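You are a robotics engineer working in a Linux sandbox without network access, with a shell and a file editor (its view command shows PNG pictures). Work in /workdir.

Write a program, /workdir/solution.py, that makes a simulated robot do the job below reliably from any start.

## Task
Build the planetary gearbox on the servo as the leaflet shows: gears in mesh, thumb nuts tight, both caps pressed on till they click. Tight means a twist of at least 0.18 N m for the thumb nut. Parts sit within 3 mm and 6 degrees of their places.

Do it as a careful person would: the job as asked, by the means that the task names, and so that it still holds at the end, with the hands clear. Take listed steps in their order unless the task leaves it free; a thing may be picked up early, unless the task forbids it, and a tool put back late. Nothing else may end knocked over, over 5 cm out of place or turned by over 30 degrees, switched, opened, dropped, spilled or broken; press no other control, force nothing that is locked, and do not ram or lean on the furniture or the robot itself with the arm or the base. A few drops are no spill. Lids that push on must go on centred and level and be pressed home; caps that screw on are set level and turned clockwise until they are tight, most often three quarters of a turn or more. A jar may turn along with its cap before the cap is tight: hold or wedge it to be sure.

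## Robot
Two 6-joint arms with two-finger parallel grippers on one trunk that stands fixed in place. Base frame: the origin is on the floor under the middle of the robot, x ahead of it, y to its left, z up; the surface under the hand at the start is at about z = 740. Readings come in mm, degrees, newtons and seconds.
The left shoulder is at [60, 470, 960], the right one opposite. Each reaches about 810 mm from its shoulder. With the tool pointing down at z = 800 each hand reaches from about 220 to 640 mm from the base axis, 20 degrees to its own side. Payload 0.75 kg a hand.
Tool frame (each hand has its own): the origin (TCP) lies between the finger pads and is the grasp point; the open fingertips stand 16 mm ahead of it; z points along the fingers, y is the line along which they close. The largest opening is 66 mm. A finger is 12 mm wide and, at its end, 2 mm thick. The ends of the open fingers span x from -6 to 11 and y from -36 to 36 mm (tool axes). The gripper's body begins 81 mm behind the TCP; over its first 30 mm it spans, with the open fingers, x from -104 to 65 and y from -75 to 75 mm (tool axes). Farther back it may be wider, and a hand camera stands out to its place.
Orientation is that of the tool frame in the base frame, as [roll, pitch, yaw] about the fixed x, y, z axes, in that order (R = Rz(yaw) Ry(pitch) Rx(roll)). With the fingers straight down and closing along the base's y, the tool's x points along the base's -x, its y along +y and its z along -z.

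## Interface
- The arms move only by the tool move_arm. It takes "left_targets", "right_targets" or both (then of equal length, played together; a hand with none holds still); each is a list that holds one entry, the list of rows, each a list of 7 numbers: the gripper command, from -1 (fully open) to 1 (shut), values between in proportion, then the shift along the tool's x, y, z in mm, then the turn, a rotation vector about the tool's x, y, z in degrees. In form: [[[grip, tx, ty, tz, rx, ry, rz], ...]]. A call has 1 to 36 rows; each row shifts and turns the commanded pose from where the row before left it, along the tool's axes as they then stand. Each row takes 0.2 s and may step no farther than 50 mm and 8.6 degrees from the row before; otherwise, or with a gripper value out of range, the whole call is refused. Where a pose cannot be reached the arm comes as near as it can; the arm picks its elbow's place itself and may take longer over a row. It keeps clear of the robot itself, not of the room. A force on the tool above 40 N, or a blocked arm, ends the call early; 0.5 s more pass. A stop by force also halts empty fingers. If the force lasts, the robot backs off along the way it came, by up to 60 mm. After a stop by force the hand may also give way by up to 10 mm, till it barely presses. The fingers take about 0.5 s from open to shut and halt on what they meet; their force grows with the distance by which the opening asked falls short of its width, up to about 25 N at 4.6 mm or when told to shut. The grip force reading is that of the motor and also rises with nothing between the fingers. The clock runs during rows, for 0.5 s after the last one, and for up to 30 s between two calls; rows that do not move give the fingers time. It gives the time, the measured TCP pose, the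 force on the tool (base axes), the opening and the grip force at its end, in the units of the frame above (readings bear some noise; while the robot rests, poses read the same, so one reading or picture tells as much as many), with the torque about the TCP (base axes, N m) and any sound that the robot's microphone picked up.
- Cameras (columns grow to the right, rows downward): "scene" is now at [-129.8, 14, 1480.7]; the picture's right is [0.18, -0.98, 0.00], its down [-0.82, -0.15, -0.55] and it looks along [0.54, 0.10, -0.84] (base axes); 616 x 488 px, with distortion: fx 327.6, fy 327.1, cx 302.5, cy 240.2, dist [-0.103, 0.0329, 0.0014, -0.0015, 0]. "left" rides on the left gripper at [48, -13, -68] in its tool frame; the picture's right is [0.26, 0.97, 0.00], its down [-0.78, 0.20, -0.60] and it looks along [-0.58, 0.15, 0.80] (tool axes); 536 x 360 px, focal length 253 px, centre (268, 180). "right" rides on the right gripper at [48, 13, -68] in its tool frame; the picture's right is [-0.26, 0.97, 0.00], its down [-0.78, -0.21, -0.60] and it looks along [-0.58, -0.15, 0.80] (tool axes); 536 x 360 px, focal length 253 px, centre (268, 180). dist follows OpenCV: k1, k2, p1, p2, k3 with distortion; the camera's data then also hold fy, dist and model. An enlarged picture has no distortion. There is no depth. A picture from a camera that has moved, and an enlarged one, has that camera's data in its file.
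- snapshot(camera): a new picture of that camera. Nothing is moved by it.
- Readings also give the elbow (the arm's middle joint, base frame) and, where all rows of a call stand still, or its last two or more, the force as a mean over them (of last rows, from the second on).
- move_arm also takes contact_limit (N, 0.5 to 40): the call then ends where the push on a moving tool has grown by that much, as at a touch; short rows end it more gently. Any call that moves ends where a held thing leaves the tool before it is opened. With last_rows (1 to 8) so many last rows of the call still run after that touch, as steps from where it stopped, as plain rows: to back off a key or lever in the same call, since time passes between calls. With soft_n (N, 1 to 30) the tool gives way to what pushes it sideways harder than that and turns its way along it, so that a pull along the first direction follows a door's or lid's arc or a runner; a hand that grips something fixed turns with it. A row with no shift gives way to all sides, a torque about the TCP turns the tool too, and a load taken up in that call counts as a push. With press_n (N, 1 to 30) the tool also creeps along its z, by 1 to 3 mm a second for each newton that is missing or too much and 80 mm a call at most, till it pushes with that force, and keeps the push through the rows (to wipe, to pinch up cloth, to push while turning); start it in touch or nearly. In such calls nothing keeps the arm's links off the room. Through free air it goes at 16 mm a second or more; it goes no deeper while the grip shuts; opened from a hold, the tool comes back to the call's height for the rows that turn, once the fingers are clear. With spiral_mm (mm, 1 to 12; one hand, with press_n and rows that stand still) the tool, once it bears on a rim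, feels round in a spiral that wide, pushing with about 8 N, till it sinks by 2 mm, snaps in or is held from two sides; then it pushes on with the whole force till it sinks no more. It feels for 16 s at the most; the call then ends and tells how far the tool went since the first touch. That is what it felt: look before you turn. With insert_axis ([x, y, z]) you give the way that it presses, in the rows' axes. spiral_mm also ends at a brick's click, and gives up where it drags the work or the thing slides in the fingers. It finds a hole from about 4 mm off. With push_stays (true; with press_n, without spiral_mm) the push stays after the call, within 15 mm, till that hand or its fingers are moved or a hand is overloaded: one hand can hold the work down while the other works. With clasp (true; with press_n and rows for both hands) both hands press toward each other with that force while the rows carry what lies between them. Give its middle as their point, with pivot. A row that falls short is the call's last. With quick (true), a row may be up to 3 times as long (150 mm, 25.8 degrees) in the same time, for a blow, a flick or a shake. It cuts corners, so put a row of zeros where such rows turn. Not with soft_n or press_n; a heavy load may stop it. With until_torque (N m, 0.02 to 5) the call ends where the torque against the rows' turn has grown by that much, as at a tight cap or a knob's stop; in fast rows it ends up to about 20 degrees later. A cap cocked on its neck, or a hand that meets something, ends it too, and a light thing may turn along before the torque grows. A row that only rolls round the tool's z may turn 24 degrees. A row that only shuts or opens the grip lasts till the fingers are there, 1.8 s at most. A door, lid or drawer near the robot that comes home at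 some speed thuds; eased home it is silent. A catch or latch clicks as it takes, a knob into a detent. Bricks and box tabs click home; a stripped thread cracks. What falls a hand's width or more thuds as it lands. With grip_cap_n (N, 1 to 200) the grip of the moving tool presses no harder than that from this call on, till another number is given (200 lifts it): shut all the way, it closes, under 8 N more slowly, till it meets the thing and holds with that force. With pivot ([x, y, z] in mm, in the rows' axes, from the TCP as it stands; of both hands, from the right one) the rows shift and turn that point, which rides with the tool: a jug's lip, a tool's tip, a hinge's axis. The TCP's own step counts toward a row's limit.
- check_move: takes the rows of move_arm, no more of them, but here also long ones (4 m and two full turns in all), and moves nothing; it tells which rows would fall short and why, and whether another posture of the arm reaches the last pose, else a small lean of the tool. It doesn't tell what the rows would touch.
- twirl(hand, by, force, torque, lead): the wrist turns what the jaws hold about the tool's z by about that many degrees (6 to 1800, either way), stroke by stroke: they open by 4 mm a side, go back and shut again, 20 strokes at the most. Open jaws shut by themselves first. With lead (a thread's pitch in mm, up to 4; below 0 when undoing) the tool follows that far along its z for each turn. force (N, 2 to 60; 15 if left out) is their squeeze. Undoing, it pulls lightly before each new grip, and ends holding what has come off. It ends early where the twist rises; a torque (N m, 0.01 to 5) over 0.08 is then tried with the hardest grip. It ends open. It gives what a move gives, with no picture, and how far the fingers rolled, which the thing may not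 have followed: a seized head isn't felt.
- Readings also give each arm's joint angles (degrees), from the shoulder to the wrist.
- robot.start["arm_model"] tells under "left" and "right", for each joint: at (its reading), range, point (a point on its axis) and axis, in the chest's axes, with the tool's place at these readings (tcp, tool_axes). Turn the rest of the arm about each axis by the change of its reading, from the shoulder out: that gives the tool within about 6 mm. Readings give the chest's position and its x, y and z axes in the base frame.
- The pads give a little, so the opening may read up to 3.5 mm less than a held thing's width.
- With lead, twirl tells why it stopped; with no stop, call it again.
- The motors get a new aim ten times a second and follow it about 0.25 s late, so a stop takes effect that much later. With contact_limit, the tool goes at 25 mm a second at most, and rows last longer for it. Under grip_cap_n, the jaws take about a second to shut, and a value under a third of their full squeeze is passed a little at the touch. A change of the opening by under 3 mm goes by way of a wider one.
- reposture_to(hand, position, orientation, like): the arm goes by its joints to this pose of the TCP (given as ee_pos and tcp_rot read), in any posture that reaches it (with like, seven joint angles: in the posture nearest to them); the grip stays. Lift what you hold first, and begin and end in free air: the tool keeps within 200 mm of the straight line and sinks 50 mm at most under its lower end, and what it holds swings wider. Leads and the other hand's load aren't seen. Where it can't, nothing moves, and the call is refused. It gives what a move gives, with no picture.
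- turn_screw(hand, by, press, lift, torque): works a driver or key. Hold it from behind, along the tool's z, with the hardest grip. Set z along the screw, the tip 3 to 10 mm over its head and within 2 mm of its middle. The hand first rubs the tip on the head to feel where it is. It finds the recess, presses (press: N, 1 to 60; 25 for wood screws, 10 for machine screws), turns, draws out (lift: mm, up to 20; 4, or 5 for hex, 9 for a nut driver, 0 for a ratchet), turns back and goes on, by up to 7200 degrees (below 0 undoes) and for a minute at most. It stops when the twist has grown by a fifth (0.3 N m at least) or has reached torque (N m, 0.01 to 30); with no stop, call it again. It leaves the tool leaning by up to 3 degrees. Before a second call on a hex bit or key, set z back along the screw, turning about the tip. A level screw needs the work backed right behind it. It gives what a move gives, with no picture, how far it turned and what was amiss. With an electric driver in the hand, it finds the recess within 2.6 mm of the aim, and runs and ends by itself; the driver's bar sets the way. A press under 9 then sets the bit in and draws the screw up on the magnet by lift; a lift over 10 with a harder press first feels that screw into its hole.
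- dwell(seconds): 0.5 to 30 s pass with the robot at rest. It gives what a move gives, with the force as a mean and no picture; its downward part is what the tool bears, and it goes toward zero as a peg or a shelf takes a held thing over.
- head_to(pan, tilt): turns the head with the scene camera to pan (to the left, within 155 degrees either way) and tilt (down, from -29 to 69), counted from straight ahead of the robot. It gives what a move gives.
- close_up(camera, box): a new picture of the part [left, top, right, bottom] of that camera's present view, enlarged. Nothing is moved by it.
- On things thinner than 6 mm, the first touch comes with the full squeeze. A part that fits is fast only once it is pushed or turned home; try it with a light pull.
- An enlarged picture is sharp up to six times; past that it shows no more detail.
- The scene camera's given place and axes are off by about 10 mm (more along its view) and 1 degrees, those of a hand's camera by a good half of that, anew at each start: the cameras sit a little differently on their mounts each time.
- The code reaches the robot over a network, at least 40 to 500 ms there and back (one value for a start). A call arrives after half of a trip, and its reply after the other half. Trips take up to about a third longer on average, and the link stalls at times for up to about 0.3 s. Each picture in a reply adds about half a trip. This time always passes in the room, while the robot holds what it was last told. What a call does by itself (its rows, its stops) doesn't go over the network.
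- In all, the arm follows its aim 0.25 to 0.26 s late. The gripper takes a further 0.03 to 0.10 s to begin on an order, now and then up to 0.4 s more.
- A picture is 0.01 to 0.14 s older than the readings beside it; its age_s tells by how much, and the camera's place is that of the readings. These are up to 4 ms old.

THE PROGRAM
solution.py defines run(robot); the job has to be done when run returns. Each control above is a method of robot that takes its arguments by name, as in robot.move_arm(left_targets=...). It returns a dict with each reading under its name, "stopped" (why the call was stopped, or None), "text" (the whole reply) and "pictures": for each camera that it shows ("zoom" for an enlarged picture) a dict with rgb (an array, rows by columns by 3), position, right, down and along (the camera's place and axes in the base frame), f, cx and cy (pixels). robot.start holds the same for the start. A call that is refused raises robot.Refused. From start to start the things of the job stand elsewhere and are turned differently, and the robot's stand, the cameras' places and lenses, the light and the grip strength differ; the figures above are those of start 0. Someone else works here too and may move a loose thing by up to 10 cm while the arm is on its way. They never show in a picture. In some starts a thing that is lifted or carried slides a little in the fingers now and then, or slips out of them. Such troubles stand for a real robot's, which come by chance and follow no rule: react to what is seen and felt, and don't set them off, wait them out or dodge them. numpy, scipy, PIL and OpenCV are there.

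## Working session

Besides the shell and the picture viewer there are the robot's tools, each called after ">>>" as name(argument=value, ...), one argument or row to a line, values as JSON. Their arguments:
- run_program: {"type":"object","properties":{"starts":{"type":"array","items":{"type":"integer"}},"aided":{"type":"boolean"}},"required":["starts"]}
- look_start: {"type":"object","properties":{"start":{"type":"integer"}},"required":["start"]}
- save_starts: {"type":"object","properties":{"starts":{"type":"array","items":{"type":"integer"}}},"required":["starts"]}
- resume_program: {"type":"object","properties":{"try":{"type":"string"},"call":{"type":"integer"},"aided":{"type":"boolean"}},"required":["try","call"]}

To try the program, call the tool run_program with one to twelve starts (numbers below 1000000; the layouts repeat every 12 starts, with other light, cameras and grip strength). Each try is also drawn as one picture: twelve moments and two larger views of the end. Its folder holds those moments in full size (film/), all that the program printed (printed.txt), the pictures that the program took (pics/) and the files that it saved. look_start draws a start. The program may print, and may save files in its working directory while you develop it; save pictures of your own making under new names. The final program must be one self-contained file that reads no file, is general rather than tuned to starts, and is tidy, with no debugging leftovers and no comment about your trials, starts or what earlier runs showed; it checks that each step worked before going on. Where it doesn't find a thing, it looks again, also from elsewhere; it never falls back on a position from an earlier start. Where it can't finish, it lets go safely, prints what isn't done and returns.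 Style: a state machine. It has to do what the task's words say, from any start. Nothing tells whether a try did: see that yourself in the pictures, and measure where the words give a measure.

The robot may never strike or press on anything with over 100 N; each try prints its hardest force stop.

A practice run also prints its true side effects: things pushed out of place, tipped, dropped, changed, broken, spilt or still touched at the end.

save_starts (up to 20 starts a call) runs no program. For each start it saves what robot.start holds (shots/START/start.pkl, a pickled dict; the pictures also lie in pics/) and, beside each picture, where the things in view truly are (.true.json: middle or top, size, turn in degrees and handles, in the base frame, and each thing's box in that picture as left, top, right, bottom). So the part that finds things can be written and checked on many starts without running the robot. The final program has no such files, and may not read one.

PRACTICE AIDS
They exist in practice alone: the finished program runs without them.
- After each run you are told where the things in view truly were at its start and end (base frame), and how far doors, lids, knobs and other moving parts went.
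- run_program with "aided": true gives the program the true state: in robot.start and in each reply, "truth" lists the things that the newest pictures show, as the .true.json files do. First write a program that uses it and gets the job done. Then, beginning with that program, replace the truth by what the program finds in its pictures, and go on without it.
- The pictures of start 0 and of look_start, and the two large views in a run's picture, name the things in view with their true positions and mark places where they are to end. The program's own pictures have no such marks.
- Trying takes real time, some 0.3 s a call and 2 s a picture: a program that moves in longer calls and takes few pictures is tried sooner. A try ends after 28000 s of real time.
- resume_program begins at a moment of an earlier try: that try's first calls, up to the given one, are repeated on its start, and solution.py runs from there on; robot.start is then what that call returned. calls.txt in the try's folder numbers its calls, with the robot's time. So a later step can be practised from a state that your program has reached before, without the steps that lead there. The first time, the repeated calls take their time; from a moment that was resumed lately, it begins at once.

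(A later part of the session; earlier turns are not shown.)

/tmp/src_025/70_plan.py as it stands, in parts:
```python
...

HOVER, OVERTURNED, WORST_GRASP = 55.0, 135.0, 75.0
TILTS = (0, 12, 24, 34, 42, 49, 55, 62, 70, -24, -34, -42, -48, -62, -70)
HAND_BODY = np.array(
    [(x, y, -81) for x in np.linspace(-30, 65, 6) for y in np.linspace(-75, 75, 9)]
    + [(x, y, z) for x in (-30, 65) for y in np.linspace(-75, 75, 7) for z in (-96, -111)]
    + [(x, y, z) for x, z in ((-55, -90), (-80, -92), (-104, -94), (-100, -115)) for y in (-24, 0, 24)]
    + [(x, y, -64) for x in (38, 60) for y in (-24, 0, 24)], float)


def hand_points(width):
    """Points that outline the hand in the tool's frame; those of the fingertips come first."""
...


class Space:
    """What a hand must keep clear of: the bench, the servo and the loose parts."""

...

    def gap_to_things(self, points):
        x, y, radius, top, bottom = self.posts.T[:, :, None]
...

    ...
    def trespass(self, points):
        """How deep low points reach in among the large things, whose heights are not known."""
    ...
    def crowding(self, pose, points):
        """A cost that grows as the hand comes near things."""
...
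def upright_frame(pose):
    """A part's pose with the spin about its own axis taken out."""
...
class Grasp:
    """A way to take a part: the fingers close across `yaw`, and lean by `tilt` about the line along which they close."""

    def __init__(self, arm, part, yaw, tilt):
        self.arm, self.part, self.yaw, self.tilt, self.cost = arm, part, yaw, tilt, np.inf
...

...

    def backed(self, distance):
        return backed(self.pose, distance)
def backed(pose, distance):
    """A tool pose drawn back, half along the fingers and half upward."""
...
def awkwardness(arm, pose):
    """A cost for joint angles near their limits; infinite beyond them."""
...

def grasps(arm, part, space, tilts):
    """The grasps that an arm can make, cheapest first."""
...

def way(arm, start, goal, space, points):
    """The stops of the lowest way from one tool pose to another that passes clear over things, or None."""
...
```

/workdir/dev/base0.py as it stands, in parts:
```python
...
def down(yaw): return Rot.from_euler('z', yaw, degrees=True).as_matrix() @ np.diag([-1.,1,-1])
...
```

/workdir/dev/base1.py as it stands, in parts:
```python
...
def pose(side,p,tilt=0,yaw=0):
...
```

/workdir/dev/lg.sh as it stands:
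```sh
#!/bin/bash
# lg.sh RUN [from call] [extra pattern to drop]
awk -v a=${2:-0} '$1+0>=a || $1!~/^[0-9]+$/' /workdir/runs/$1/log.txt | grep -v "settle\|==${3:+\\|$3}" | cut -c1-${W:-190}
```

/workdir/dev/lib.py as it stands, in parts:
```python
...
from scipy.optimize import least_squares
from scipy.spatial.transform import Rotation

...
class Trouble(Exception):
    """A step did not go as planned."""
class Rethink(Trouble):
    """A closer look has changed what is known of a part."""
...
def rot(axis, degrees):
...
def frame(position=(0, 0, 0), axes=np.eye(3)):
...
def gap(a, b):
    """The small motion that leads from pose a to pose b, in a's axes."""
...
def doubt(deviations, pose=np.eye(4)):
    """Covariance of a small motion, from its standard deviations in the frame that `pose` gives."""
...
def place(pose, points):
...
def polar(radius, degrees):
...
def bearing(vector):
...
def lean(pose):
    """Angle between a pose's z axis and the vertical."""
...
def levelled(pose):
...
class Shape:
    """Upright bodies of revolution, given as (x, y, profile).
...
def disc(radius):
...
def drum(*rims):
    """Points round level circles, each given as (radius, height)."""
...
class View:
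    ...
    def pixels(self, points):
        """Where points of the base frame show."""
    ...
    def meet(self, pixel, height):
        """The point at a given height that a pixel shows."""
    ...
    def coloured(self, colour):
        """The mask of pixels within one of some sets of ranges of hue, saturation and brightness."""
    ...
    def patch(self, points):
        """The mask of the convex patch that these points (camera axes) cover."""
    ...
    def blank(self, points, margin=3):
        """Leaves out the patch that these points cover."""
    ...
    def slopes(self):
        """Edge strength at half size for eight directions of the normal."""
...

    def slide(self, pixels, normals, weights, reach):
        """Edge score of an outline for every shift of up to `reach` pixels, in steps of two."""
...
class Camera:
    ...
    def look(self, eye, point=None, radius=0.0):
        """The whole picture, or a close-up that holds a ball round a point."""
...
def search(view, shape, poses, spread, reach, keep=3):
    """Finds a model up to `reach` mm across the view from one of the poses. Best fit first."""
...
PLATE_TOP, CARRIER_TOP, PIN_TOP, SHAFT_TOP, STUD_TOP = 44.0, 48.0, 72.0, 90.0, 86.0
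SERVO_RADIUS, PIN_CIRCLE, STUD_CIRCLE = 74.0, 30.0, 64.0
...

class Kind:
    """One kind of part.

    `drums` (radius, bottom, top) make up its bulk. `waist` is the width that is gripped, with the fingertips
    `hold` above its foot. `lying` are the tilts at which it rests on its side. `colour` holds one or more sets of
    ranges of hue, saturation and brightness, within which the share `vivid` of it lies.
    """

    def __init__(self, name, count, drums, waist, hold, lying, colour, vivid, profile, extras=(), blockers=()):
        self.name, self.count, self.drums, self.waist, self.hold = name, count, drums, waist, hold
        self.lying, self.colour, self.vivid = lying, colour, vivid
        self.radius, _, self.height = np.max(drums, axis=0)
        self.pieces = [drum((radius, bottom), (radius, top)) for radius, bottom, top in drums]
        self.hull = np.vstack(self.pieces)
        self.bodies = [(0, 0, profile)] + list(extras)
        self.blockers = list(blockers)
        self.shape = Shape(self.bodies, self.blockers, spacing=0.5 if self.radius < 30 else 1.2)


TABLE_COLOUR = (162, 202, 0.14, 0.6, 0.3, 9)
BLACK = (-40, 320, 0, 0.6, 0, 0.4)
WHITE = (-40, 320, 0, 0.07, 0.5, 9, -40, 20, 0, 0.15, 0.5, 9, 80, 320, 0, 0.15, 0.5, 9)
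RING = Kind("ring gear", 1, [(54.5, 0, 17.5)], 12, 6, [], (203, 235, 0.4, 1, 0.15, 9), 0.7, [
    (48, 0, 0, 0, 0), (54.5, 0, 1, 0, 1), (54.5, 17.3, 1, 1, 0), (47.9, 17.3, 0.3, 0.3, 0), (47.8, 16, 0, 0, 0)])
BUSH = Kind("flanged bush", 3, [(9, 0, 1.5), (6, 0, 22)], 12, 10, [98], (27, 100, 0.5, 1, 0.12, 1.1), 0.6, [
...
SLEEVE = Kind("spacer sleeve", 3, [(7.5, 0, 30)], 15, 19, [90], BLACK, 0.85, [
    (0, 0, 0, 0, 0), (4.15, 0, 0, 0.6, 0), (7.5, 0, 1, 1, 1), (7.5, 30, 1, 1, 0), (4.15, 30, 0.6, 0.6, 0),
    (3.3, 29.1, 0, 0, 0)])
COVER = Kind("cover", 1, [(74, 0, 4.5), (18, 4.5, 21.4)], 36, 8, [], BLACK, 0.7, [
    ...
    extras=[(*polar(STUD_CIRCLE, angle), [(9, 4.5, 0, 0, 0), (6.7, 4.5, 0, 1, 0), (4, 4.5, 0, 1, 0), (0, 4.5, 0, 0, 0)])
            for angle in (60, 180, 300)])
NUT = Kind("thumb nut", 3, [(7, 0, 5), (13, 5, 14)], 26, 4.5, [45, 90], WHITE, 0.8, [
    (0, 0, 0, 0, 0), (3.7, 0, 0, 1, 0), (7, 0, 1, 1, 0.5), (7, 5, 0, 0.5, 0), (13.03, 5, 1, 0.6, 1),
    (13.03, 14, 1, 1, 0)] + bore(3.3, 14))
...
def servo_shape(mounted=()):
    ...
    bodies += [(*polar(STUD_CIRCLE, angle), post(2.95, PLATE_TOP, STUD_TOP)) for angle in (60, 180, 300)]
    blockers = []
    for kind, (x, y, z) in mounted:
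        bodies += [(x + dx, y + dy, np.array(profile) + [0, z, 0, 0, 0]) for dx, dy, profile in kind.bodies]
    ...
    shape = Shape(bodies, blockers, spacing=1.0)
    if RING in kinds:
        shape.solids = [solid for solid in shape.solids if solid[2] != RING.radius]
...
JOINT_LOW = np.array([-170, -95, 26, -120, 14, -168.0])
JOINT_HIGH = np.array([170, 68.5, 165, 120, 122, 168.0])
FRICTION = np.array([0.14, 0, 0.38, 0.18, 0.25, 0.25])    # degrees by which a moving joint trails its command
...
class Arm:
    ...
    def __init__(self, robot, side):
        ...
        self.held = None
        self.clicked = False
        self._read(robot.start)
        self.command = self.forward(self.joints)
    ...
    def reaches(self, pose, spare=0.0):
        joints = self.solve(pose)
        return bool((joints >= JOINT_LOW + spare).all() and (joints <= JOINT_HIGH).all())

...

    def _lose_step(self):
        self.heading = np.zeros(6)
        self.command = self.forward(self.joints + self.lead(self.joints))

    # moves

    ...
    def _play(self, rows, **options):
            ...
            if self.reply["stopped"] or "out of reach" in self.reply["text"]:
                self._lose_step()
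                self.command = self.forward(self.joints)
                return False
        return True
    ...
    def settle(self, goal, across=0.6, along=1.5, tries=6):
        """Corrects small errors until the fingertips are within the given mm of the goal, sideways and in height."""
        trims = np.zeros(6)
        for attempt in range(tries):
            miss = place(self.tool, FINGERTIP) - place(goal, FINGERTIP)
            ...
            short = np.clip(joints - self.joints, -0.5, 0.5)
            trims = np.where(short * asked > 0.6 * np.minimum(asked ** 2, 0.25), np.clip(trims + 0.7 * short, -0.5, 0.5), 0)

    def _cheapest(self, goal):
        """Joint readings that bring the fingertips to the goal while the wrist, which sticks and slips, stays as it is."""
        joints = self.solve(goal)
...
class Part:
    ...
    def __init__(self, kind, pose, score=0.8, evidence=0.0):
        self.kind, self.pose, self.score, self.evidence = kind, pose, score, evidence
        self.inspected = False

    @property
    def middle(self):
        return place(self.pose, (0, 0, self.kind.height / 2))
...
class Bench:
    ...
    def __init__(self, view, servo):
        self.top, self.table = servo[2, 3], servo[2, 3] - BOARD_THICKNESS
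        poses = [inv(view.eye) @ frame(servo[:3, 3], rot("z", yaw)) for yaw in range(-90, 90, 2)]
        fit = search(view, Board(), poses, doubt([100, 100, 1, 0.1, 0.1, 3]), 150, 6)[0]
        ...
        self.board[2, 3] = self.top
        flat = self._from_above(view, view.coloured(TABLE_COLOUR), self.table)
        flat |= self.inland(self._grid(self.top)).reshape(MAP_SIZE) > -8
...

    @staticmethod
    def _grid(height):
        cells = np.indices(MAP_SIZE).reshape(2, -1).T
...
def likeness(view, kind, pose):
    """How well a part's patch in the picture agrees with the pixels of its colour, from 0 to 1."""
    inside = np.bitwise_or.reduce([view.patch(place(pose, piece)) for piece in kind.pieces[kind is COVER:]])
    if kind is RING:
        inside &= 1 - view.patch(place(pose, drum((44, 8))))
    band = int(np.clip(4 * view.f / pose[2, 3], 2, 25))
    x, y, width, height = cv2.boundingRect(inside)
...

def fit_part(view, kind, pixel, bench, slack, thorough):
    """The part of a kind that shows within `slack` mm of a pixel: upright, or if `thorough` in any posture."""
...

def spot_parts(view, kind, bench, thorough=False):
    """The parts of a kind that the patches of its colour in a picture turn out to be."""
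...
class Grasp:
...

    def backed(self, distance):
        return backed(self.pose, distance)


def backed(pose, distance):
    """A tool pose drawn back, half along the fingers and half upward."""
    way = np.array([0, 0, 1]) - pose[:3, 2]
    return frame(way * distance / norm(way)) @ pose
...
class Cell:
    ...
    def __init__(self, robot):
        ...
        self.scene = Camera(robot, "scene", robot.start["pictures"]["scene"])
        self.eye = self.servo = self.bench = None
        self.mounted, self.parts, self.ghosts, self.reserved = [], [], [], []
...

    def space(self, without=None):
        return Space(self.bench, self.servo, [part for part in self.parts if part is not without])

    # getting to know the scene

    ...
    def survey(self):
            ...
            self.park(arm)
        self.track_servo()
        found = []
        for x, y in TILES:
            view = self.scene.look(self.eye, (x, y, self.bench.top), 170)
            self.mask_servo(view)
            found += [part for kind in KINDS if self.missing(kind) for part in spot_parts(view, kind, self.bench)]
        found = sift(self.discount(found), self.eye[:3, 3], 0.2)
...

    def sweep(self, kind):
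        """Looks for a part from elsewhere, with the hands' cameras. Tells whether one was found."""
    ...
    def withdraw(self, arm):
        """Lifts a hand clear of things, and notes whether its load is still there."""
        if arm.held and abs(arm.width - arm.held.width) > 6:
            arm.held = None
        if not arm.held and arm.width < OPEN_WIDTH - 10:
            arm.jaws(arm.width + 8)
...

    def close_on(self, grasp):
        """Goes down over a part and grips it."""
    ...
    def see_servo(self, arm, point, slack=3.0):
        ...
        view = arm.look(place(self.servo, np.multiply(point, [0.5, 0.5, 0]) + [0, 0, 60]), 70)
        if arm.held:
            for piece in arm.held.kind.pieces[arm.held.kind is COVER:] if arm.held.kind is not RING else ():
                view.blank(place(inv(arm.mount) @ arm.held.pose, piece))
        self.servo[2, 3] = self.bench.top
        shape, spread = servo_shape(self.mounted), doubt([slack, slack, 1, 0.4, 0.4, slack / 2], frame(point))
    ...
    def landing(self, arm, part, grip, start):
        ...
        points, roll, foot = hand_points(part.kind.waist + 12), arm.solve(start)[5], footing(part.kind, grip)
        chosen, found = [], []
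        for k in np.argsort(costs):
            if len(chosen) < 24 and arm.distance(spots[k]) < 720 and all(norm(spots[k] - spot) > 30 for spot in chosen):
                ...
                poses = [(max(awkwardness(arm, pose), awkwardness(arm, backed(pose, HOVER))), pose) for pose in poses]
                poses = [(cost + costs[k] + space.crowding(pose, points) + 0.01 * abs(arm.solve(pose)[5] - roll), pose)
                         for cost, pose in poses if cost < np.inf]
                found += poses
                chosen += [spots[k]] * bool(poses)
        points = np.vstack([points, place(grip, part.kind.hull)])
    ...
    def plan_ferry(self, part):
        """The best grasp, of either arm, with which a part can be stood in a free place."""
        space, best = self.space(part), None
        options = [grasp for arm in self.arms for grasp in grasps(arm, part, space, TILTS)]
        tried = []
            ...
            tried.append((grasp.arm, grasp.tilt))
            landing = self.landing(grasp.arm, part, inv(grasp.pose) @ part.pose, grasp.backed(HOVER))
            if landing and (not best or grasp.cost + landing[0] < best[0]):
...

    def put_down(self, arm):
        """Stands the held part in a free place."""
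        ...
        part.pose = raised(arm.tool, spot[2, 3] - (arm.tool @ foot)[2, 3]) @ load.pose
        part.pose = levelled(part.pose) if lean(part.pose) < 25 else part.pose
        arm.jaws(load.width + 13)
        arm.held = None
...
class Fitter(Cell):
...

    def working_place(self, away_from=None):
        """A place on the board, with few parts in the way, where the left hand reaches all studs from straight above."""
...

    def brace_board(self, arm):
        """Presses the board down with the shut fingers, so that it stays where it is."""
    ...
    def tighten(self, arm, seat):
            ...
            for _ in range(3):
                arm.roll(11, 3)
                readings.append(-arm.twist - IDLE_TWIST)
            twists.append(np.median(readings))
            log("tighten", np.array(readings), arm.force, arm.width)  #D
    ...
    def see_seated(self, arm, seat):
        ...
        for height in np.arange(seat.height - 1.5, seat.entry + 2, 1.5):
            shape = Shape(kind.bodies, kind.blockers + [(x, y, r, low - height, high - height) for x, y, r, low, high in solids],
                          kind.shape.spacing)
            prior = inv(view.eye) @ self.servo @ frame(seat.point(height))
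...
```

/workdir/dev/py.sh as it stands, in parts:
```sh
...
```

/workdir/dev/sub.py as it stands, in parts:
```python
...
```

```bash
cd /workdir/dev; grep -h -i "left the\|slip\|leaves\|thud\|fell\|lost" ../runs/*/log.txt | cut -c1-220 | sort | uniq -c | sort -rn | head -20; W=230 ./lg.sh 025_start121 588 | head -24;  W=230 ./lg.sh 025_start128 356 | head -24
```

```text
      1  798 1426.5   >> move_arm stopped in row 4 (left hand): the held thing left the tool; the commanded pose is now the measured one
      1  718 1181.3   >> move_arm heard: thud | stops so far: 1, the hardest at 40 N
      1  598 1127.6   >> move_arm heard: thud | stopped in row 10 (left hand): the held thing left the tool; the commanded pose is now the measured one
      1  554  988.8   >> move_arm stopped in row 18 (left hand): the held thing left the tool; the commanded pose is now the measured one
      1  429  709.1   >> move_arm stopped in row 8 (right hand): the held thing left the tool; the commanded pose is now the measured one
      1  366  668.0   >> move_arm stopped in row 9 (left hand): the held thing left the tool; the commanded pose is now the measured one
 588 1109.5 inspect thumb nut 0.73 moved [ 0.3  -0.39  0.33] lean 0.53 z -9.02
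 595 1121.4 gripped 24.90 33.20 [ 0.49  0.54  0.1  -0.23  0.31 -0.33]
 598 1127.6   >> move_arm heard: thud | stopped in row 10 (left hand): the held thing left the tool; the commanded pose is now the measured one
 598 1127.6 TROUBLE the left arm was stopped on its way
 605 1137.7 track servo 0.70 1.00 [ 4.07  0.57 -2.82 -0.32 -0.24 -0.93]
 611 1137.7 survey encoder[ 462. -175.  754.] 0.91; thumb n[419.  -2. 753.] 0.77; thumb n[305. -18. 744.] 0.77; flanged[439. 230. 757.] 0.30;
 611 1137.7 grasp left thumb nut [305.32 -17.56 743.76] -93.28 0 0.99 line_up
 614 1149.5 inspect thumb nut 0.69 moved [ 0.62 -0.85 -0.36] lean 0.78 z -9.74
 617 1155.5 gripped 24.20 33.10 [ 1.38 -0.41  1.57 -0.    0.19  0.06]
 621 1164.2 load 0.72 0.66 shift [ 0.2   0.14 -0.88  0.17  0.45 -0.12] pose [-0.    0.   -1.   -1.19  0.12 18.06]
 622 1164.2 servo 0.60 0.45 shift [ 1.16  1.01  0.21 -0.32 -0.15 -0.75]
 629 1181.5 lower thumb nut 83.00 1.50 foot [ 0.19  0.42 84.07] lean 0.33 [ 4.5 -3.5 -0.9] 24.20
 630 1183.5 pressed [ 0.26  0.53 84.18] [ 2.3 -2.1  7.3]
 631 1186.5 stroke True 242.02 -0.04 [ 5.2 -3.1  3.5] 24.30 [-64.37   0.66  83.37]
 633 1190.0 pulled [-0.91  2.26  0.23] [  3.2  -2.4 -10.6]
 637 1196.3 nut 83.83 0.68 [-1.52  2.92  0.09] [('gearbox s', [473.0, 186.0, 794.0], 0, -89.0)] []
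 641 1204.4 stroke True 319.74 -0.03 [ 3.8 -2.5  0.2] 24.90 
 645 1210.2 nut 82.94 0.69 [-0.07  0.15 -0.01] [('gearbox s', [473.0, 186.0, 794.0], 0, -89.0)] []
 649 1218.2 stroke True 319.43 -0.05 [-1.5  1.5  1. ] 24.50 
 653 1224.3 nut 82.05 0.71 [ 0.34 -0.43 -0.19] [('gearbox s', [473.0, 186.0, 794.0], 0, -89.0)] []
 655 1229.8 stroke True 319.51 -0.02 [-2.5  2.1  0.3] 24.50 
 659 1236.1 nut 81.16 0.69 [-0.8   1.22  0.11] [('gearbox s', [473.0, 186.0, 794.0], 0, -89.0)] []
 661 1241.7 stroke True 318.86 -0.00 [ 1.  -0.6 -0.7] 24.60 
 665 1247.8 nut 80.28 0.70 [-0.26  0.8  -0.07] [('gearbox s', [473.0, 186.0, 794.0], 0, -90.0)] []
 356  649.3 servo 0.67 0.54 shift [-0.11  0.4   0.62  0.34  0.14  0.39]
 357  649.3 seated spacer sleeve 0.88 159.43 0.62 [ 0.31  0.1  -0.88] 0.34
 357  649.3 [('gearbox s', [473.0, 166.0, 794.0], 0, -94.0)] [('spacer sl', [509.0, 220.0, 808.0], 0, -96.0), ('spacer sl', [647.0, 126.0, 764.0], 0, 48.0), ('spacer sl', [376.0, -25.0, 755.0], 0, 54.0)]
 357  649.3 grasp left spacer sleeve [376.41 -23.2  750.99] -57.31 0 1.14 line_up
 360  656.5 inspect spacer sleeve 0.85 moved [-0.24 -0.39  0.44] lean 0.23 z -8.92
 363  662.2 gripped 13.90 25.50 [1.09 0.19 1.7  0.03 0.1  0.03]
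 366  668.0   >> move_arm stopped in row 9 (left hand): the held thing left the tool; the commanded pose is now the measured one
 366  668.0 TROUBLE the left arm was stopped on its way
 373  677.8 track servo 0.72 1.00 [ 0.38  0.78 -0.31  0.11  0.2  -0.03]
 379  677.8 survey cover[596. -65. 755.] 0.95; encoder[ 590. -191.  753.] 0.89; thumb n[347. 105. 743.] 0.78; spacer [648. 127. 760.] 0.78; thumb n[345. -85. 743.] 0.77; thumb n[433.  45. 752.] 0.66; thumb n[745. 283. 743.] 0.32; 
 379  677.8 grasp left spacer sleeve [369.74  18.87 751.38] -55.52 0 0.19 line_up
 382  688.9 inspect spacer sleeve 0.86 moved [ 2.96 -7.86 -8.09] lean 89.61 z -2.16
 382  688.9 rethink the spacer sleeve lies otherwise than it seemed
 382  688.9 grasp right spacer sleeve [372.69  11.   743.28] -264.82 -48 13.48 land
 387  702.1 inspect spacer sleeve 0.77 moved [-0.88  2.73 -1.09] lean 88.72 z -3.49
 387  702.1 rethink the spacer sleeve lies otherwise than it seemed
 387  702.1 grasp left spacer sleeve [648.43 126.88 759.9 ] 104.76 -42 11.56 land
 392  717.4 inspect spacer sleeve 0.70 moved [-1.32 -0.52 -1.17] lean 0.64 z -1.61
 395  722.7 gripped 13.80 25.30 [ 0.98  0.08  1.1  -0.1   0.15 -0.17]
 396  725.0 landing 6.87 [470.   360.   745.35] [ 13.39  61.68  51.87   4.28 108.96  -1.05]
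 399  732.1 load 0.87 0.55 shift [ 0.07  0.21  0.16 -0.13  0.2  -0.95] pose [  0.67  -0.01  -0.74 -15.03   0.5   29.89]
 401  736.1 put down [-1.09  0.01 -0.25  0.15 -0.27  0.16] [-3.5  0.9  4.5]
 403  739.6 grasp left spacer sleeve [471.06 359.59 760.35] -15.03 0 0.21 line_up
 406  743.2 inspect spacer sleeve 0.79 moved [ 0.76 -0.25 -0.61] lean 0.12 z -0.61
```

```bash
cd /workdir/dev; cat > /tmp/e.py <<'EOF'
from sub import *
# ---- kit
cut('30','class Kind:','TABLE_COLOUR','''class Kind:
    """One kind of part.

    `drums` (radius, bottom, top) make up its bulk. `waist` is the width that is gripped, with the fingertips
    `hold` above its foot. `lying` are the tilts at which it rests on its side. `colour` holds one or more sets of
    ranges of hue, saturation and brightness, within which the share `vivid` of it lies. `pieces` are the convex
    pieces of it that hide what lies behind, where those are not its drums.
    """

    def __init__(self, name, count, drums, waist, hold, lying, colour, vivid, profile, extras=(), pieces=None):
        self.name, self.count, self.drums, self.waist, self.hold = name, count, drums, waist, hold
        self.lying, self.colour, self.vivid = lying, colour, vivid
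        self.radius, _, self.height = np.max(drums, axis=0)
        self.steady = 0.65 * bearing((0.45 * self.height, drums[0][0]))    # let go at this lean, it drops on its foot
        bulk = [drum((radius, bottom), (radius, top)) for radius, bottom, top in drums]
        self.hull, self.pieces = np.vstack(bulk), pieces or bulk
        self.bodies = [(0, 0, profile)] + list(extras)
        self.shape = Shape(self.bodies, spacing=0.5 if self.radius < 30 else 1.2)


''')
sub('30','''(47.9, 17.3, 0.3, 0.3, 0), (47.8, 16, 0, 0, 0)])''','''(47.9, 17.3, 0.3, 0.3, 0), (47.8, 16, 0, 0, 0)],
    pieces=[np.array([[*polar(radius, angle + edge), z] for radius in (44, 54.5) for edge in (0, 15) for z in (0, 17.5)])
            for angle in range(0, 360, 15)])''')
sub('30','''            for angle in (60, 180, 300)])
NUT''','''            for angle in (60, 180, 300)],
    pieces=[drum((18, 4.5), (18, 21.4))])
NUT''')
cut('30','    blockers = []\n    for kind, (x, y, z) in mounted','    if RING in kinds:','''    bodies += [(x + dx, y + dy, np.array(profile) + [0, z, 0, 0, 0]) for kind, (x, y, z) in mounted for dx, dy, profile in kind.bodies]
    shape = Shape(bodies, spacing=1.0)
''')
sub('85','''Shape(kind.bodies, kind.blockers + [(x, y, r, low - height, high - height) for x, y, r, low, high in solids],
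                          kind.shape.spacing)''','''Shape(kind.bodies, [(x, y, r, low - height, high - height) for x, y, r, low, high in solids], kind.shape.spacing)''')
sub('60','''for piece in kind.pieces[kind is COVER:]])
    if kind is RING:
        inside &= 1 - view.patch(place(pose, drum((44, 8))))
''','''for piece in kind.pieces])
''')
sub('80','''        if arm.held:
            for piece in arm.held.kind.pieces[arm.held.kind is COVER:] if arm.held.kind is not RING else ():
                view.blank(place(inv(arm.mount) @ arm.held.pose, piece))
''','''        for piece in arm.held.kind.pieces if arm.held else ():
            view.blank(place(inv(arm.mount) @ arm.held.pose, piece))
''')
# ---- arm
sub('40','JOINT_HIGH = np.array([170, 68.5, 165, 120, 122, 168.0])','JOINT_HIGH = np.array([170, 69, 165, 120, 122, 168.0])')
sub('40','''        joints = self.solve(pose)
        return bool((joints >= JOINT_LOW + spare).all() and (joints <= JOINT_HIGH).all())''','''        """Whether the joints stay within their ranges; `spare` degrees below zero widen these."""
        joints = self.solve(pose)
        return bool((joints >= JOINT_LOW + spare).all() and (joints <= JOINT_HIGH - min(spare, 0) / 2).all())''')
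# ---- plan
cut('70','HOVER, OVERTURNED','def hand_points','''HOVER, OVERTURNED, WORST_GRASP = 55.0, 135.0, 75.0
TILTS = (0, 12, 24, 34, 42, 49, 52, 55, 62, 70, 78, 90, -24, -34, -42, -48, -56, -66, -76, -90)
HAND_BODY = np.array(
    [(x, y, z) for x, z in ((-32, -81), (-5, -81), (22, -81), (-32, -105), (22, -105)) for y in np.linspace(-75, 75, 9)]
    + [(x, y, z) for x, z in ((-55, -90), (-80, -92), (-104, -94), (-100, -115)) for y in (-24, 0, 24)]
    + [(x, y, z) for x, z in ((40, -68), (56, -65), (65, -73), (65, -90), (45, -110)) for y in (-25, 0, 25)]
    + [(*polar(42, angle), z) for angle in range(0, 360, 45) for z in (-150, -195, -240)], float)


''')
cut('70','class Space:','    def gap_to_things','''def bulk(part):
    """Upright cylinders (x, y, radius, top, bottom) that hold a part."""
    if part.kind is RING:
        return [(x, y, 8, z, 0) for x, y, z in place(part.pose, drum((48, RING.height)))]
    if lean(part.pose) < 10:
        return [(*part.pose[:2, 3], radius, part.pose[2, 3] + top, 0) for radius, _, top in part.kind.drums]
    hull = place(part.pose, part.kind.hull)
    return [(*part.middle[:2], norm(hull[:, :2] - part.middle[:2], axis=1).max(), hull[:, 2].max(), 0)]


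def servo_bulk(servo):
    """Upright cylinders that hold the servo and all that can be on it."""
    x, y, foot = servo[:3, 3]
    return [(x, y, 67, foot + 38, 0), (x, y, SERVO_RADIUS + 1, foot + 93, foot + 38), (x, y, 24, foot + 102, 0)]


def servo_pieces(servo, mounted):
    """Upright cylinders that follow the servo and the parts on it closely, for a hand that has to go in between."""
    posts = [(*place(servo, (x, y, 0))[:2], radius, servo[2, 3] + top, 0) for x, y, radius, _, top in servo_shape().solids]
    posts += [post for kind, point in mounted for post in bulk(Part(kind, servo @ frame(point)))]
    return [(x, y, radius - 2, top - 3, 0) for x, y, radius, top, _ in posts]


class Space:
    """What a hand must keep clear of: the bench and upright cylinders on it."""

    def __init__(self, bench, posts):
        self.bench, self.posts = bench, np.array([(0, 0, 0, 0, 0)] + posts, float)

''')
cut('70','    def __init__(self, arm, part, yaw, tilt):','    def backed(self','''    def __init__(self, arm, part, yaw, tilt, reverse=False):
        self.arm, self.part, self.yaw, self.tilt, self.cost = arm, part, yaw, tilt, np.inf
        kind = part.kind
        self.part_pose = base = part.overturned if reverse else part.pose
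        self.waist, hold = kind.waist, kind.hold
        radius, bottom, top = max(kind.drums)
        if lean(base) > OVERTURNED:
            base, self.waist, hold = part.overturned, 2 * radius, max(kind.height - bottom - 9, 2)
        elif abs(tilt) > 72 and top - bottom > 5:
            self.waist, hold = 2 * radius, (bottom + top) / 2 - 4
        self.opening = min(self.waist + 14, OPEN_WIDTH)
        slant = np.radians(tilt)
        height = hold + 4 * np.cos(slant) + 5 * abs(np.sin(slant))
        self.pose = (upright_frame(base) @ frame((0, 0, height), rot("z", yaw))
                     @ frame((0, 48.5 * (kind is RING), 0), rot("y", -tilt) @ FINGERS_DOWN)
                     @ frame((-(kind is not NUT) * 1.5 - abs(np.sin(slant)) * 2, 0, -12)))
        self.grip = inv(self.pose) @ self.part_pose

    def assess(self, space):
        """Notes and returns how awkward and how crowded the grasp is, and how badly the camera sees the part before it."""
        if self.pose[2, 2] < -0.54:
            self.cost = max(awkwardness(self.arm, self.pose), awkwardness(self.arm, self.backed(HOVER)))
        if self.cost < np.inf:
            points = hand_points(self.opening)
            sight = np.linspace(self.part.middle, (self.backed(HOVER) @ self.arm.mount)[:3, 3], 8)[1:]
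            self.cost += (max(space.crowding(self.backed(back), points) for back in (0, 25, HOVER))
                          + np.clip(space.trespass(sight) - 8, 0, 20) + np.clip(4 - space.gap_to_things(sight), 0, 12)
                          + 0.15 * abs(self.tilt) + 20 * (release(self.part.kind, self.grip) >= 90))
        return self.cost

''')
cut('70','def grasps(arm','def way(arm','''def grasps(arm, part, space, tilts=TILTS):
    """The grasps that an arm can make, cheapest first. A lying sleeve may be taken by either end."""
    leaning = lean(part.pose)
    lying = 60 < leaning < OVERTURNED
    swing = bearing(part.pose[:3, 2] if 30 < leaning < 150 else part.middle - arm.shoulder)
    tilts = [tilt for tilt in tilts if (30 < abs(tilt) < 56 if leaning > OVERTURNED else lying or abs(tilt) < 56)]
    found = [Grasp(arm, part, swing + yaw, tilt, reverse) for yaw in range(-180, 180, 15) for tilt in tilts
             for reverse in {False, lying and part.kind is SLEEVE}]
    return sorted((grasp for grasp in found if grasp.assess(space) < WORST_GRASP), key=lambda grasp: grasp.cost)


def slant(grip):
    """The angle between the fingers and the axis of a part that they hold at the pose `grip`."""
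    return np.degrees(np.arctan2(grip[0, 2], -grip[2, 2]))


def release(kind, grip):
    """The lean at which a held part is let go. One that the hand cannot stand upright is laid on its side, to be taken anew."""
    rest = max(0, abs(slant(grip)) - (48 if slant(grip) > 0 else 53))
    return rest if rest <= kind.steady else max(90, abs(slant(grip)) - 46)


def footing(kind, grip):
    """The frame (tool axes) that lies on the bench when a part, held at the pose `grip`, is put down."""
    axes = rot("y", np.sign(slant(grip)) * release(kind, grip)) @ grip[:3, :3]
    hull = place(grip, kind.hull) @ axes
    return frame(axes @ np.r_[hull[:, :2].mean(axis=0), hull[:, 2].min()], axes)


def righting(arm, part, space):
    """How hard it is for an arm to take a lying part so that it can stand it upright."""
    tilts = [(0, 62), (180, -56), (0, min(50 + part.kind.steady, 90))]
    return min(50, *(Grasp(arm, part, bearing(part.pose[:3, 2]) + yaw, tilt).assess(space) for yaw, tilt in tilts))


''')
EOF
./py.sh /tmp/e.py; grep -n "slant" src/70_plan.py
```

```text
87:        slant = np.radians(tilt)
88:        height = hold + 4 * np.cos(slant) + 5 * abs(np.sin(slant))
91:                     @ frame((-(kind is not NUT) * 1.5 - abs(np.sin(slant)) * 2, 0, -12)))
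135:def slant(grip):
142:    rest = max(0, abs(slant(grip)) - (48 if slant(grip) > 0 else 53))
143:    return rest if rest <= kind.steady else max(90, abs(slant(grip)) - 46)
148:    axes = rot("y", np.sign(slant(grip)) * release(kind, grip)) @ grip[:3, :3]
```

```bash
cd /workdir/dev; cat > /tmp/e.py <<'EOF'
from sub import *
# ---- plan
sub('70','''        slant = np.radians(tilt)
        height = hold + 4 * np.cos(slant) + 5 * abs(np.sin(slant))
        self.pose = (upright_frame(base) @ frame((0, 0, height), rot("z", yaw))''','''        cos, sin = np.abs(polar(1, tilt))
        self.pose = (upright_frame(base) @ frame((0, 0, hold + 4 * cos + 5 * sin), rot("z", yaw))''')
sub('70','1.5 - abs(np.sin(slant)) * 2, 0, -12)))','1.5 - 2 * sin, 0, -12)))')
sub('70','''    def backed(self, distance):
        return backed(self.pose, distance)
''','''    def backed(self, distance):
        return backed(self.pose, distance)

    def sweep(self):
        """The points that the hand passes through on its way in."""
        return np.vstack([place(self.backed(back), hand_points(self.opening)) for back in (0, 25, HOVER)])
''')
# ---- arm
sub('40','''        self.clicked = False
''','''        self.clicked = self.out_of_step = False
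''')
sub('40','''    def _lose_step(self):
        self.heading = np.zeros(6)
        self.command = self.forward(self.joints + self.lead(self.joints))

''','')
sub('40','''                self._lose_step()
                self.command = self.forward(self.joints)
''','''                self.heading, self.command, self.out_of_step = np.zeros(6), self.forward(self.joints), True
''')
sub('40','''        self._lose_step()
        command = self.command
''','''        self.heading, self.out_of_step = np.zeros(6), False
        self.command = command = self.forward(self.joints + self.lead(self.joints))
''')
sub('40','''        trims = np.zeros(6)
        for attempt in range(tries):''','''        if self.out_of_step:
            self.synchronise()
        trims = np.zeros(6)
        for attempt in range(tries):''')
sub('40','''np.clip(trims + 0.7 * short, -0.5, 0.5), 0)
''','''np.clip(trims + 0.7 * short, -0.5, 0.5), 0)
        if norm(place(self.tool, FINGERTIP) - place(goal, FINGERTIP)) > across + along + 3:
            raise Trouble(f"the {self.side} hand is held off its aim")
''')
# ---- vision
sub('20','''    def slide(self, pixels''','''    def focus(self, colour, margin):
        """Lets searches start only from edges within so many pixels of a colour."""
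        self._slopes = self.slopes() * cv2.dilate(self.coloured(colour), disc(margin))[::2, ::2]

    def slide(self, pixels''')
# ---- bench
cut('60','''        poses = [inv(view.eye) @ frame(servo[:3, 3], rot("z", yaw)) for yaw in range(-90''','''        flat = self._from''','''        self.board = frame(servo[:3, 3])
        if not self.track(view, 90, 150):
            raise Trouble("the board is not to be seen")
''')
sub('60','''    @staticmethod
    def _grid(height):''','''    def track(self, view, turn, reach):
        """Notes where the board lies, up to so many degrees and mm from where it was. Tells whether it shows."""
        poses = [inv(view.eye) @ self.board @ frame(axes=rot("z", yaw)) for yaw in range(-turn, turn + 1, 2)]
        fit = search(view, Board(), poses, doubt([100, 100, 1, 0.1, 0.1, 3]), reach, 6)[0]
        log("board", fit.score, fit.share, (view.eye @ fit.pose)[:3, 3], bearing((view.eye @ fit.pose)[:3, 0]))  #D
        if fit.score > 0.35:
            self.board = levelled(view.eye @ fit.pose)
            self.board[2, 3] = self.top
        return fit.score > 0.35

    @staticmethod
    def _grid(height):''')
cut('60','def fit_part(view','def spot_parts','''def judged(view, kind, fit):
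    """The part that a fit stands for, scored by its edges and its colour."""
    alike = likeness(view, kind, fit.pose)
    return Part(kind, view.eye @ fit.pose, fit.score * min(1, 0.4 + fit.share) * alike ** 0.5, fit.evidence * alike)


def tipped(tilt, way, yaw=0.0):
    """The axes of a part that leans by an angle toward a bearing."""
    return rot("z", way) @ rot("y", tilt) @ rot("z", yaw - way)


def fit_part(view, kind, pixel, bench, slack, thorough, known=None):
    """The part of a kind that shows within `slack` mm of a pixel: upright, or if `thorough` in any posture."""
    spot = view.meet(pixel, bench.top + kind.height / 2)
    inland = bench.inland(spot)
    levels = [level for level, near in ((bench.top, inland > -slack - 8), (bench.table, inland < slack + 8)) if near]

    def attempt(attitudes, levels, deviations, keep):
        poses = [inv(view.eye) @ resting(kind, view, pixel, axes, level) for axes in attitudes for level in levels]
        spread = doubt(deviations, frame((0, 0, kind.height / 2)))
        return [judged(view, kind, fit) for fit in search(view, kind.shape, poses, spread, slack, keep)]

    upright = [rot("z", yaw) for yaw in (range(0, 120, 6) if kind is COVER else [0])]
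    found = [part for level in levels for part in attempt(upright, [level], [20, 20, 1.5, 1, 1, 4], 2)]
    for part in found:
        inland = bench.inland(part.pose[:3, 3])
        if inland < -2 if part.pose[2, 3] > bench.top - BOARD_THICKNESS / 2 else inland > 3 - kind.radius:
            part.score *= 0.85
    best = max(found, key=lambda part: part.score)
    if thorough:
        attitudes = []
        if abs(bench.inland(best.pose[:3, 3])) < kind.radius + 6:
            attitudes += [(tilt, bench.downhill(spot)) for tilt in (8, 16, 24, 35, 50, 65) if tilt * kind.radius < 900]
        if best.score < 0.7 and kind.lying:
            attitudes += [(tilt, way) for tilt in [25] + kind.lying for way in range(0, 360, 20)]
        others = attempt([rot("y", 180)], levels, [20, 20, 1.5, 1, 1, 4], 2) if kind.lying else []
        if attitudes:
            others += attempt([tipped(*attitude, bearing(best.pose[:2, 0])) for attitude in attitudes], levels[-1:], [5, 5, 5, 8, 8, 4], 8)
        if known is not None and lean(known) > 3:
            others += fit_anyhow(view, kind, [known], 4, 2)
        best = max([best] + others, key=lambda part: part.evidence * (1.12 if part is best else 1))
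        sunk = bench.level(best.middle, -kind.radius) - place(best.pose, kind.hull)[:, 2].min()
        if lean(best.pose) > 60 and sunk > 0:
            best.pose = frame(view.meet(view.pixels(best.middle[None])[0], best.middle[2] + sunk) - best.middle) @ best.pose
    return best


def fit_anyhow(view, kind, poses, reach, keep):
    """The parts of a kind that show near some poses, whatever they rest on."""
    spread = doubt([6, 6, 6, 8, 8, 4], frame((0, 0, kind.height / 2)))
    return [judged(view, kind, fit) for fit in search(view, kind.shape, [inv(view.eye) @ pose for pose in poses], spread, reach, keep)]


def fit_fallen(view, kind, middles, reach, known=None):
    """The part of a kind that shows in any posture with its middle within `reach` mm of one of some points."""
    if kind.lying:
        attitudes = [(0, 0), (180, 0)] + [(tilt, way) for tilt in {25, 55, 90, 125} for way in range(0, 360, 20)]
    else:
        attitudes = [(tilt, way, yaw) for tilt, ways in ((0, 1), (10, 6), (22, 12)) for way in np.arange(ways) * 360 / ways
                     for yaw in range(0, 120 if kind is COVER else 1, 20)]
    view.focus(kind.colour, 6)
    poses = [frame(middle, tipped(*attitude)) @ frame((0, 0, -kind.height / 2)) for middle in middles for attitude in attitudes]
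    found = fit_anyhow(view, kind, poses, reach, 16) + ([] if known is None else fit_anyhow(view, kind, [known], reach, 2))
    return max(found, key=lambda part: part.evidence)


''')
sub('60','''        self.kind, self.pose, self.score, self.evidence = kind, pose, score, evidence
        self.inspected = False
''','''        self.kind, self.pose, self.score, self.evidence = kind, pose, score, evidence
        self.inspected = False
        if kind is SLEEVE and pose[2, 2] < -0.5:
            self.pose = self.overturned
''')
# ---- cell
cut('80','    def space(self, without','    # getting to know','''    def aboard(self, part):
        """Whether a loose part lies on the servo."""
        return part.apart(self.servo[:3, 3]) < SERVO_RADIUS + 5 and part.middle[2] > self.servo[2, 3] + PLATE_TOP

    def clutter(self, without=None):
        return [post for part in self.parts if part is not without for post in bulk(part)]

    def space(self, without=None):
        return Space(self.bench, servo_bulk(self.servo) + self.clutter(without))

    def space_round(self, part):
        """What a hand must keep clear of to take a part."""
        return Space(self.bench, servo_pieces(self.servo, self.mounted) + self.clutter(part)) if self.aboard(part) else self.space(part)

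''')
sub('80','''        self.track_servo()
        found = []''','''        self.track_servo()
        self.bench.track(self.scene.look(self.eye, (480, 100, self.bench.top), 400), 8, 50)
        found = []''')
sub('80','''    def sweep(self, kind):''','''    def mask_mounted(self, view, kind):
        for point in [point for other, point in self.mounted if other is kind]:
            for piece in kind.pieces:
                view.blank(place(inv(view.eye) @ self.servo @ frame(point), piece), 1)

    def hunt(self, kind):
        """Looks from two sides for a part that has fallen on the servo."""
        arm, found = self.left, []
        levels = np.arange(PLATE_TOP, self.servo_hull()[:, 2].max() - self.servo[2, 3] + 10, 16) + min(kind.radius, kind.height) / 2
        middles = place(self.servo, [(*polar(radius, angle), level) for level in levels
                                     for radius, angle in [(0, 0)] + [(48, angle) for angle in range(0, 360, 60)]])
        for roll in (-75, 75):
            self.travel(arm, arm.within_reach(arm.stance(place(self.servo, (0, 0, 185)), 0, roll) @ frame((25, 0, 0))))
            self.see_servo(arm, (0, 0, 60), 5)
            view = arm.look(place(self.servo, (0, 0, 60)), 85)
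            self.mask_mounted(view, kind)
            found.append(fit_fallen(view, kind, middles, 30))
            shot("hunt", view, [(kind.shape, inv(view.eye) @ found[-1].pose)], kind=kind.name, servo=self.servo, mounted=[(k.name, p) for k, p in self.mounted], truth=truth())  #D
            log("hunt", found[-1].score, found[-1].evidence, found[-1].middle, lean(found[-1].pose), truth(kind.name))  #D
        best = max(self.discount(found), key=lambda part: part.score)
        if best.score > 0.42 and self.aboard(best):
            self.parts = [part for part in self.parts if not self.aboard(part)] + [best]

    def sweep(self, kind):''')
cut('80','''        self.mask_servo(view)
        seen = fit_part(''','''    def close_on''','''        known = part.pose if part.inspected or self.aboard(part) else None
        if self.aboard(part):
            self.mask_mounted(view, kind)
            seen = fit_fallen(view, kind, [part.middle], 12, known)
        else:
            self.mask_servo(view)
            seen = fit_part(view, kind, view.pixels(part.middle[None])[0], self.bench, 20, True, known)
        if kind is SLEEVE and lean(seen.pose) > 60 and seen.pose[:3, 2] @ part.pose[:3, 2] < 0:
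            seen.pose = seen.overturned
        shot("part", view, [(kind.shape, inv(view.eye) @ seen.pose)], kind=kind.name, prior=part.pose, known=known, truth=truth(kind.name))  #D
        log("inspect", kind.name, seen.score, "moved", seen.middle - part.middle, "lean", lean(seen.pose), "z", seen.pose[2, 3] - self.bench.top, *[t for t in truth(kind.name) if seen.apart(np.array(t[1])) < 25])  #D
        if seen.score > 0.38:
            part.pose = seen.pose if lean(seen.pose) > 3 else levelled(seen.pose)
            part.score, part.inspected = seen.score, True
        return seen.score > 0.38

    def pick(self, grasp):
        """Takes a part and lifts it."""
        arm, part = grasp.arm, grasp.part
        part.pose = grasp.part_pose
        arm.grip = 1 - 2 * grasp.opening / OPEN_WIDTH
        self.travel(arm, grasp.backed(HOVER))
        if not self.inspect(arm, part):
            self.parts.remove(part)
            self.ghosts.append(part)
            raise Trouble(f"the {part.kind.name} is not where it was seen")
        planned, grasp = grasp, Grasp(arm, part, grasp.yaw, grasp.tilt)
        change = gap(planned.pose, grasp.pose)
        crowded = self.space_round(part).crowding(grasp.pose, hand_points(grasp.opening)) > planned.cost + 20
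        if norm(change[:3]) > 6 or norm(change[3:]) > 6 or crowded or not arm.reaches(grasp.pose, -2) or grasp.waist != planned.waist:
            raise Rethink(f"the {part.kind.name} lies otherwise than it seemed")
        self.close_on(grasp)
        self.parts.remove(part)
        arm.move(arm.within_reach(grasp.backed(HOVER)), step=12)

''')
sub('80','''                poses = [(cost + costs[k] + space.crowding(pose, points) + 0.01 * abs(arm.solve(pose)[5] - roll), pose)
                         for cost, pose in poses if cost < np.inf]
''','''                poses = [(cost + costs[k] + space.crowding(pose, points) + 0.01 * abs(arm.solve(pose)[5] - roll)
                          + (0.6 * righting(self.left, Part(part.kind, pose @ grip), space) if laid else 0), pose)
                         for cost, pose in poses if cost < np.inf]
''')
sub('80','''        chosen, found = [], []
''','''        laid, chosen, found = release(part.kind, grip) >= 90, [], []
''')
sub('80','''        space, best = self.space(part), None
        options = [grasp for arm in self.arms for grasp in grasps(arm, part, space, TILTS)]''','''        space, best = self.space_round(part), None
        options = [grasp for arm in self.arms for grasp in grasps(arm, part, space)]''')
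sub('80','self.landing(grasp.arm, part, inv(grasp.pose) @ part.pose, grasp.backed(HOVER))','self.landing(grasp.arm, part, grasp.grip, grasp.backed(HOVER))')
sub('80','''    def put_down(self, arm):''','''    def hindrances(self, part):
        """The loose parts that bar the most promising grasp of a part, and whether the servo does; None if there is no grasp."""
        spaces = [(other, Space(self.bench, bulk(other))) for other in self.parts if other is not part]
        servo, options = Space(self.bench, [] if self.aboard(part) else servo_bulk(self.servo)), []
        for grasp in [grasp for arm in self.arms for grasp in grasps(arm, part, Space(self.bench, []))[:80]]:
            points = grasp.sweep()
            others, barred = [other for other, space in spaces if space.gap_to_things(points) < 5], servo.gap_to_things(points) < 5
            if others or barred:
                options.append((grasp.cost + 12 * len(others) + 30 * barred, others, barred))
        return min(options, key=lambda option: option[0])[1:] if options else None

    def put_down(self, arm):''')
sub('80','''        part.pose = levelled(part.pose) if lean(part.pose) < 25 else part.pose
''','''        if release(load.kind, load.pose) < 90:
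            part.pose = frame(spot[:3, 3], rot("z", bearing(part.pose[:3, 0])))
''')
sub('80','''        if arm.held and abs(arm.width - arm.held.width) > 6:
            arm.held = None
''','''        if arm.held and abs(arm.width - arm.held.width) > 6:
            arm.held, self.lost = None, arm.held.kind
''')
sub('80','self.eye = self.servo = self.bench = None','self.eye = self.servo = self.bench = self.lost = None')
# ---- fit
cut('85','    def working_place(self','    def brace_board','''    def clearance(self, part, places):
        """How far the hand can stay from the servo's axis when it takes a part, for some places of the servo."""
        space = Space(self.bench, self.clutter(part))
        options = [grasp for arm in self.arms for grasp in grasps(arm, part, space)]
        sweeps = [grasp.sweep() for grasp in options if grasp.cost < 15 + min(option.cost for option in options)]
        lows = [points[points[:, 2] < self.bench.top + 98, :2] for points in sweeps]
        return np.max([cdist(places[:, :2], low).min(axis=1) for low in lows] or [np.full(len(places), np.inf)], axis=0)

    def far_parts(self):
        """The parts that only a leaning hand reaches, and which the servo may therefore stand in the way of."""
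        return [part for kind in KINDS for part in self.likeliest(kind) if min(arm.distance(part.middle) for arm in self.arms) > 560]

    def working_place(self, cramped=None):
        """A place on the board where the left hand reaches all studs from straight above, and the servo bars no part."""
        foot = self.servo[:3, 3]
        goals = [foot + np.r_[polar(length, angle), 0] for length in range(12, 200, 5) for angle in range(0, 360, 5)]
        goals = np.array([goal for goal in goals if self.bench.inland(goal) > 58 and 470 < self.stud_reach(goal) < 574])
        if not len(goals):
            raise Trouble("the servo has no place within reach")
        costs = norm(goals - foot, axis=1)
        costs += [sum(15 + part.kind.radius + 300 * (part is cramped) for part in self.in_the_way(self.lane(goal)[part_way:]))
                  for goal in goals for part_way in [0]]
        unseen = [Part(SLEEVE, frame(foot + np.r_[polar(108, bearing(foot - self.eye[:3, 3]) + angle), 0])) for angle in (-20, 15)]
        for part in self.far_parts() + [cramped] * 2 * bool(cramped) + unseen * (not self.shifts and not self.mounted):
            costs += 5 * np.clip(100 - self.clearance(part, goals), 0, 40)
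        return goals[np.argmin(costs)]

''')
sub('85','''        costs += [sum(15 + part.kind.radius + 300 * (part is cramped) for part in self.in_the_way(self.lane(goal)[part_way:]))
                  for goal in goals for part_way in [0]]
''','''        costs += [sum(15 + part.kind.radius for part in self.in_the_way(self.lane(goal))) for goal in goals]
        if cramped:
            costs += 300 * (((goals - foot) @ (cramped.middle - foot) > 0) & (cramped.apart(foot) < 130))
''')
sub('00','from scipy.spatial.transform','from scipy.spatial.distance import cdist\nfrom scipy.spatial.transform')
sub('85','''                arm.roll(11, 3)
                readings.append(-arm.twist - IDLE_TWIST)
            twists.append(np.median(readings))''','''                if arm.roll(11, 3) and abs(arm.width - NUT.waist) < 5:
                    readings.append(-arm.twist - IDLE_TWIST)
                else:
                    break
            twists.append(np.median(readings or [0]))''')
EOF
./py.sh /tmp/e.py; python3 build.py lib; grep -h "tighten" ../runs/025_start12[016]/log.txt | cut -c1-100
```

```text
lib 2199 lines
 526  952.9 tighten [0.19 0.29 0.12] [ 0.   0.  -0.2] 24.80
 538  968.2 tighten [0.28 0.1  0.26] [-6.6  0.5  7.2] 23.90
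 617 1106.6 tighten [0.15 0.23 0.25] [-0.4  0.3 -0.7] 24.20
 627 1119.7 tighten [0.09 0.25 0.28] [ 0.3 -0.8 -0.1] 24.80
 728 1300.5 tighten [0.19 0.34 0.2 ] [-3.1  0.2 -0.3] 24.70
 739 1315.0 tighten [0.26 0.3  0.13] [-3.2  0.1  1. ] 23.90
 568 1079.3 tighten [0.21 0.34 0.43] [-1.1  0.5  7.3] 24.40
 580 1096.8 tighten [0.2  0.28 0.28] [ 2.2 -1.4 -1.8] 24.90
 696 1301.2 tighten [0.19 0.25 0.42] [-3.3  2.1  7.9] 24.20
 708 1318.5 tighten [0.21 0.18 0.39] [ 1.7 -0.8  1.3] 24.40
 556 1008.3 tighten [0.2  0.32 0.14] [ 1.5 -0.2  1. ] 24.60
 566 1021.6 tighten [0.36 0.26 0.21] [-3.2 -0.3  0.6] 23.90
 667 1204.2 tighten [0.25 0.05 0.29] [ 0.2 -1.4  2.5] 24.10
 679 1219.7 tighten [0.12 0.19 0.36] [-3.6  0.7  2.9] 24.60
 786 1409.5 tighten [0.23 0.32 0.22] [-1.3  0.6  0.9] 25.00
 798 1426.5 tighten [ 0.18  0.04 -0.04] [-1.7  1.3 -0.5] 0.00
```

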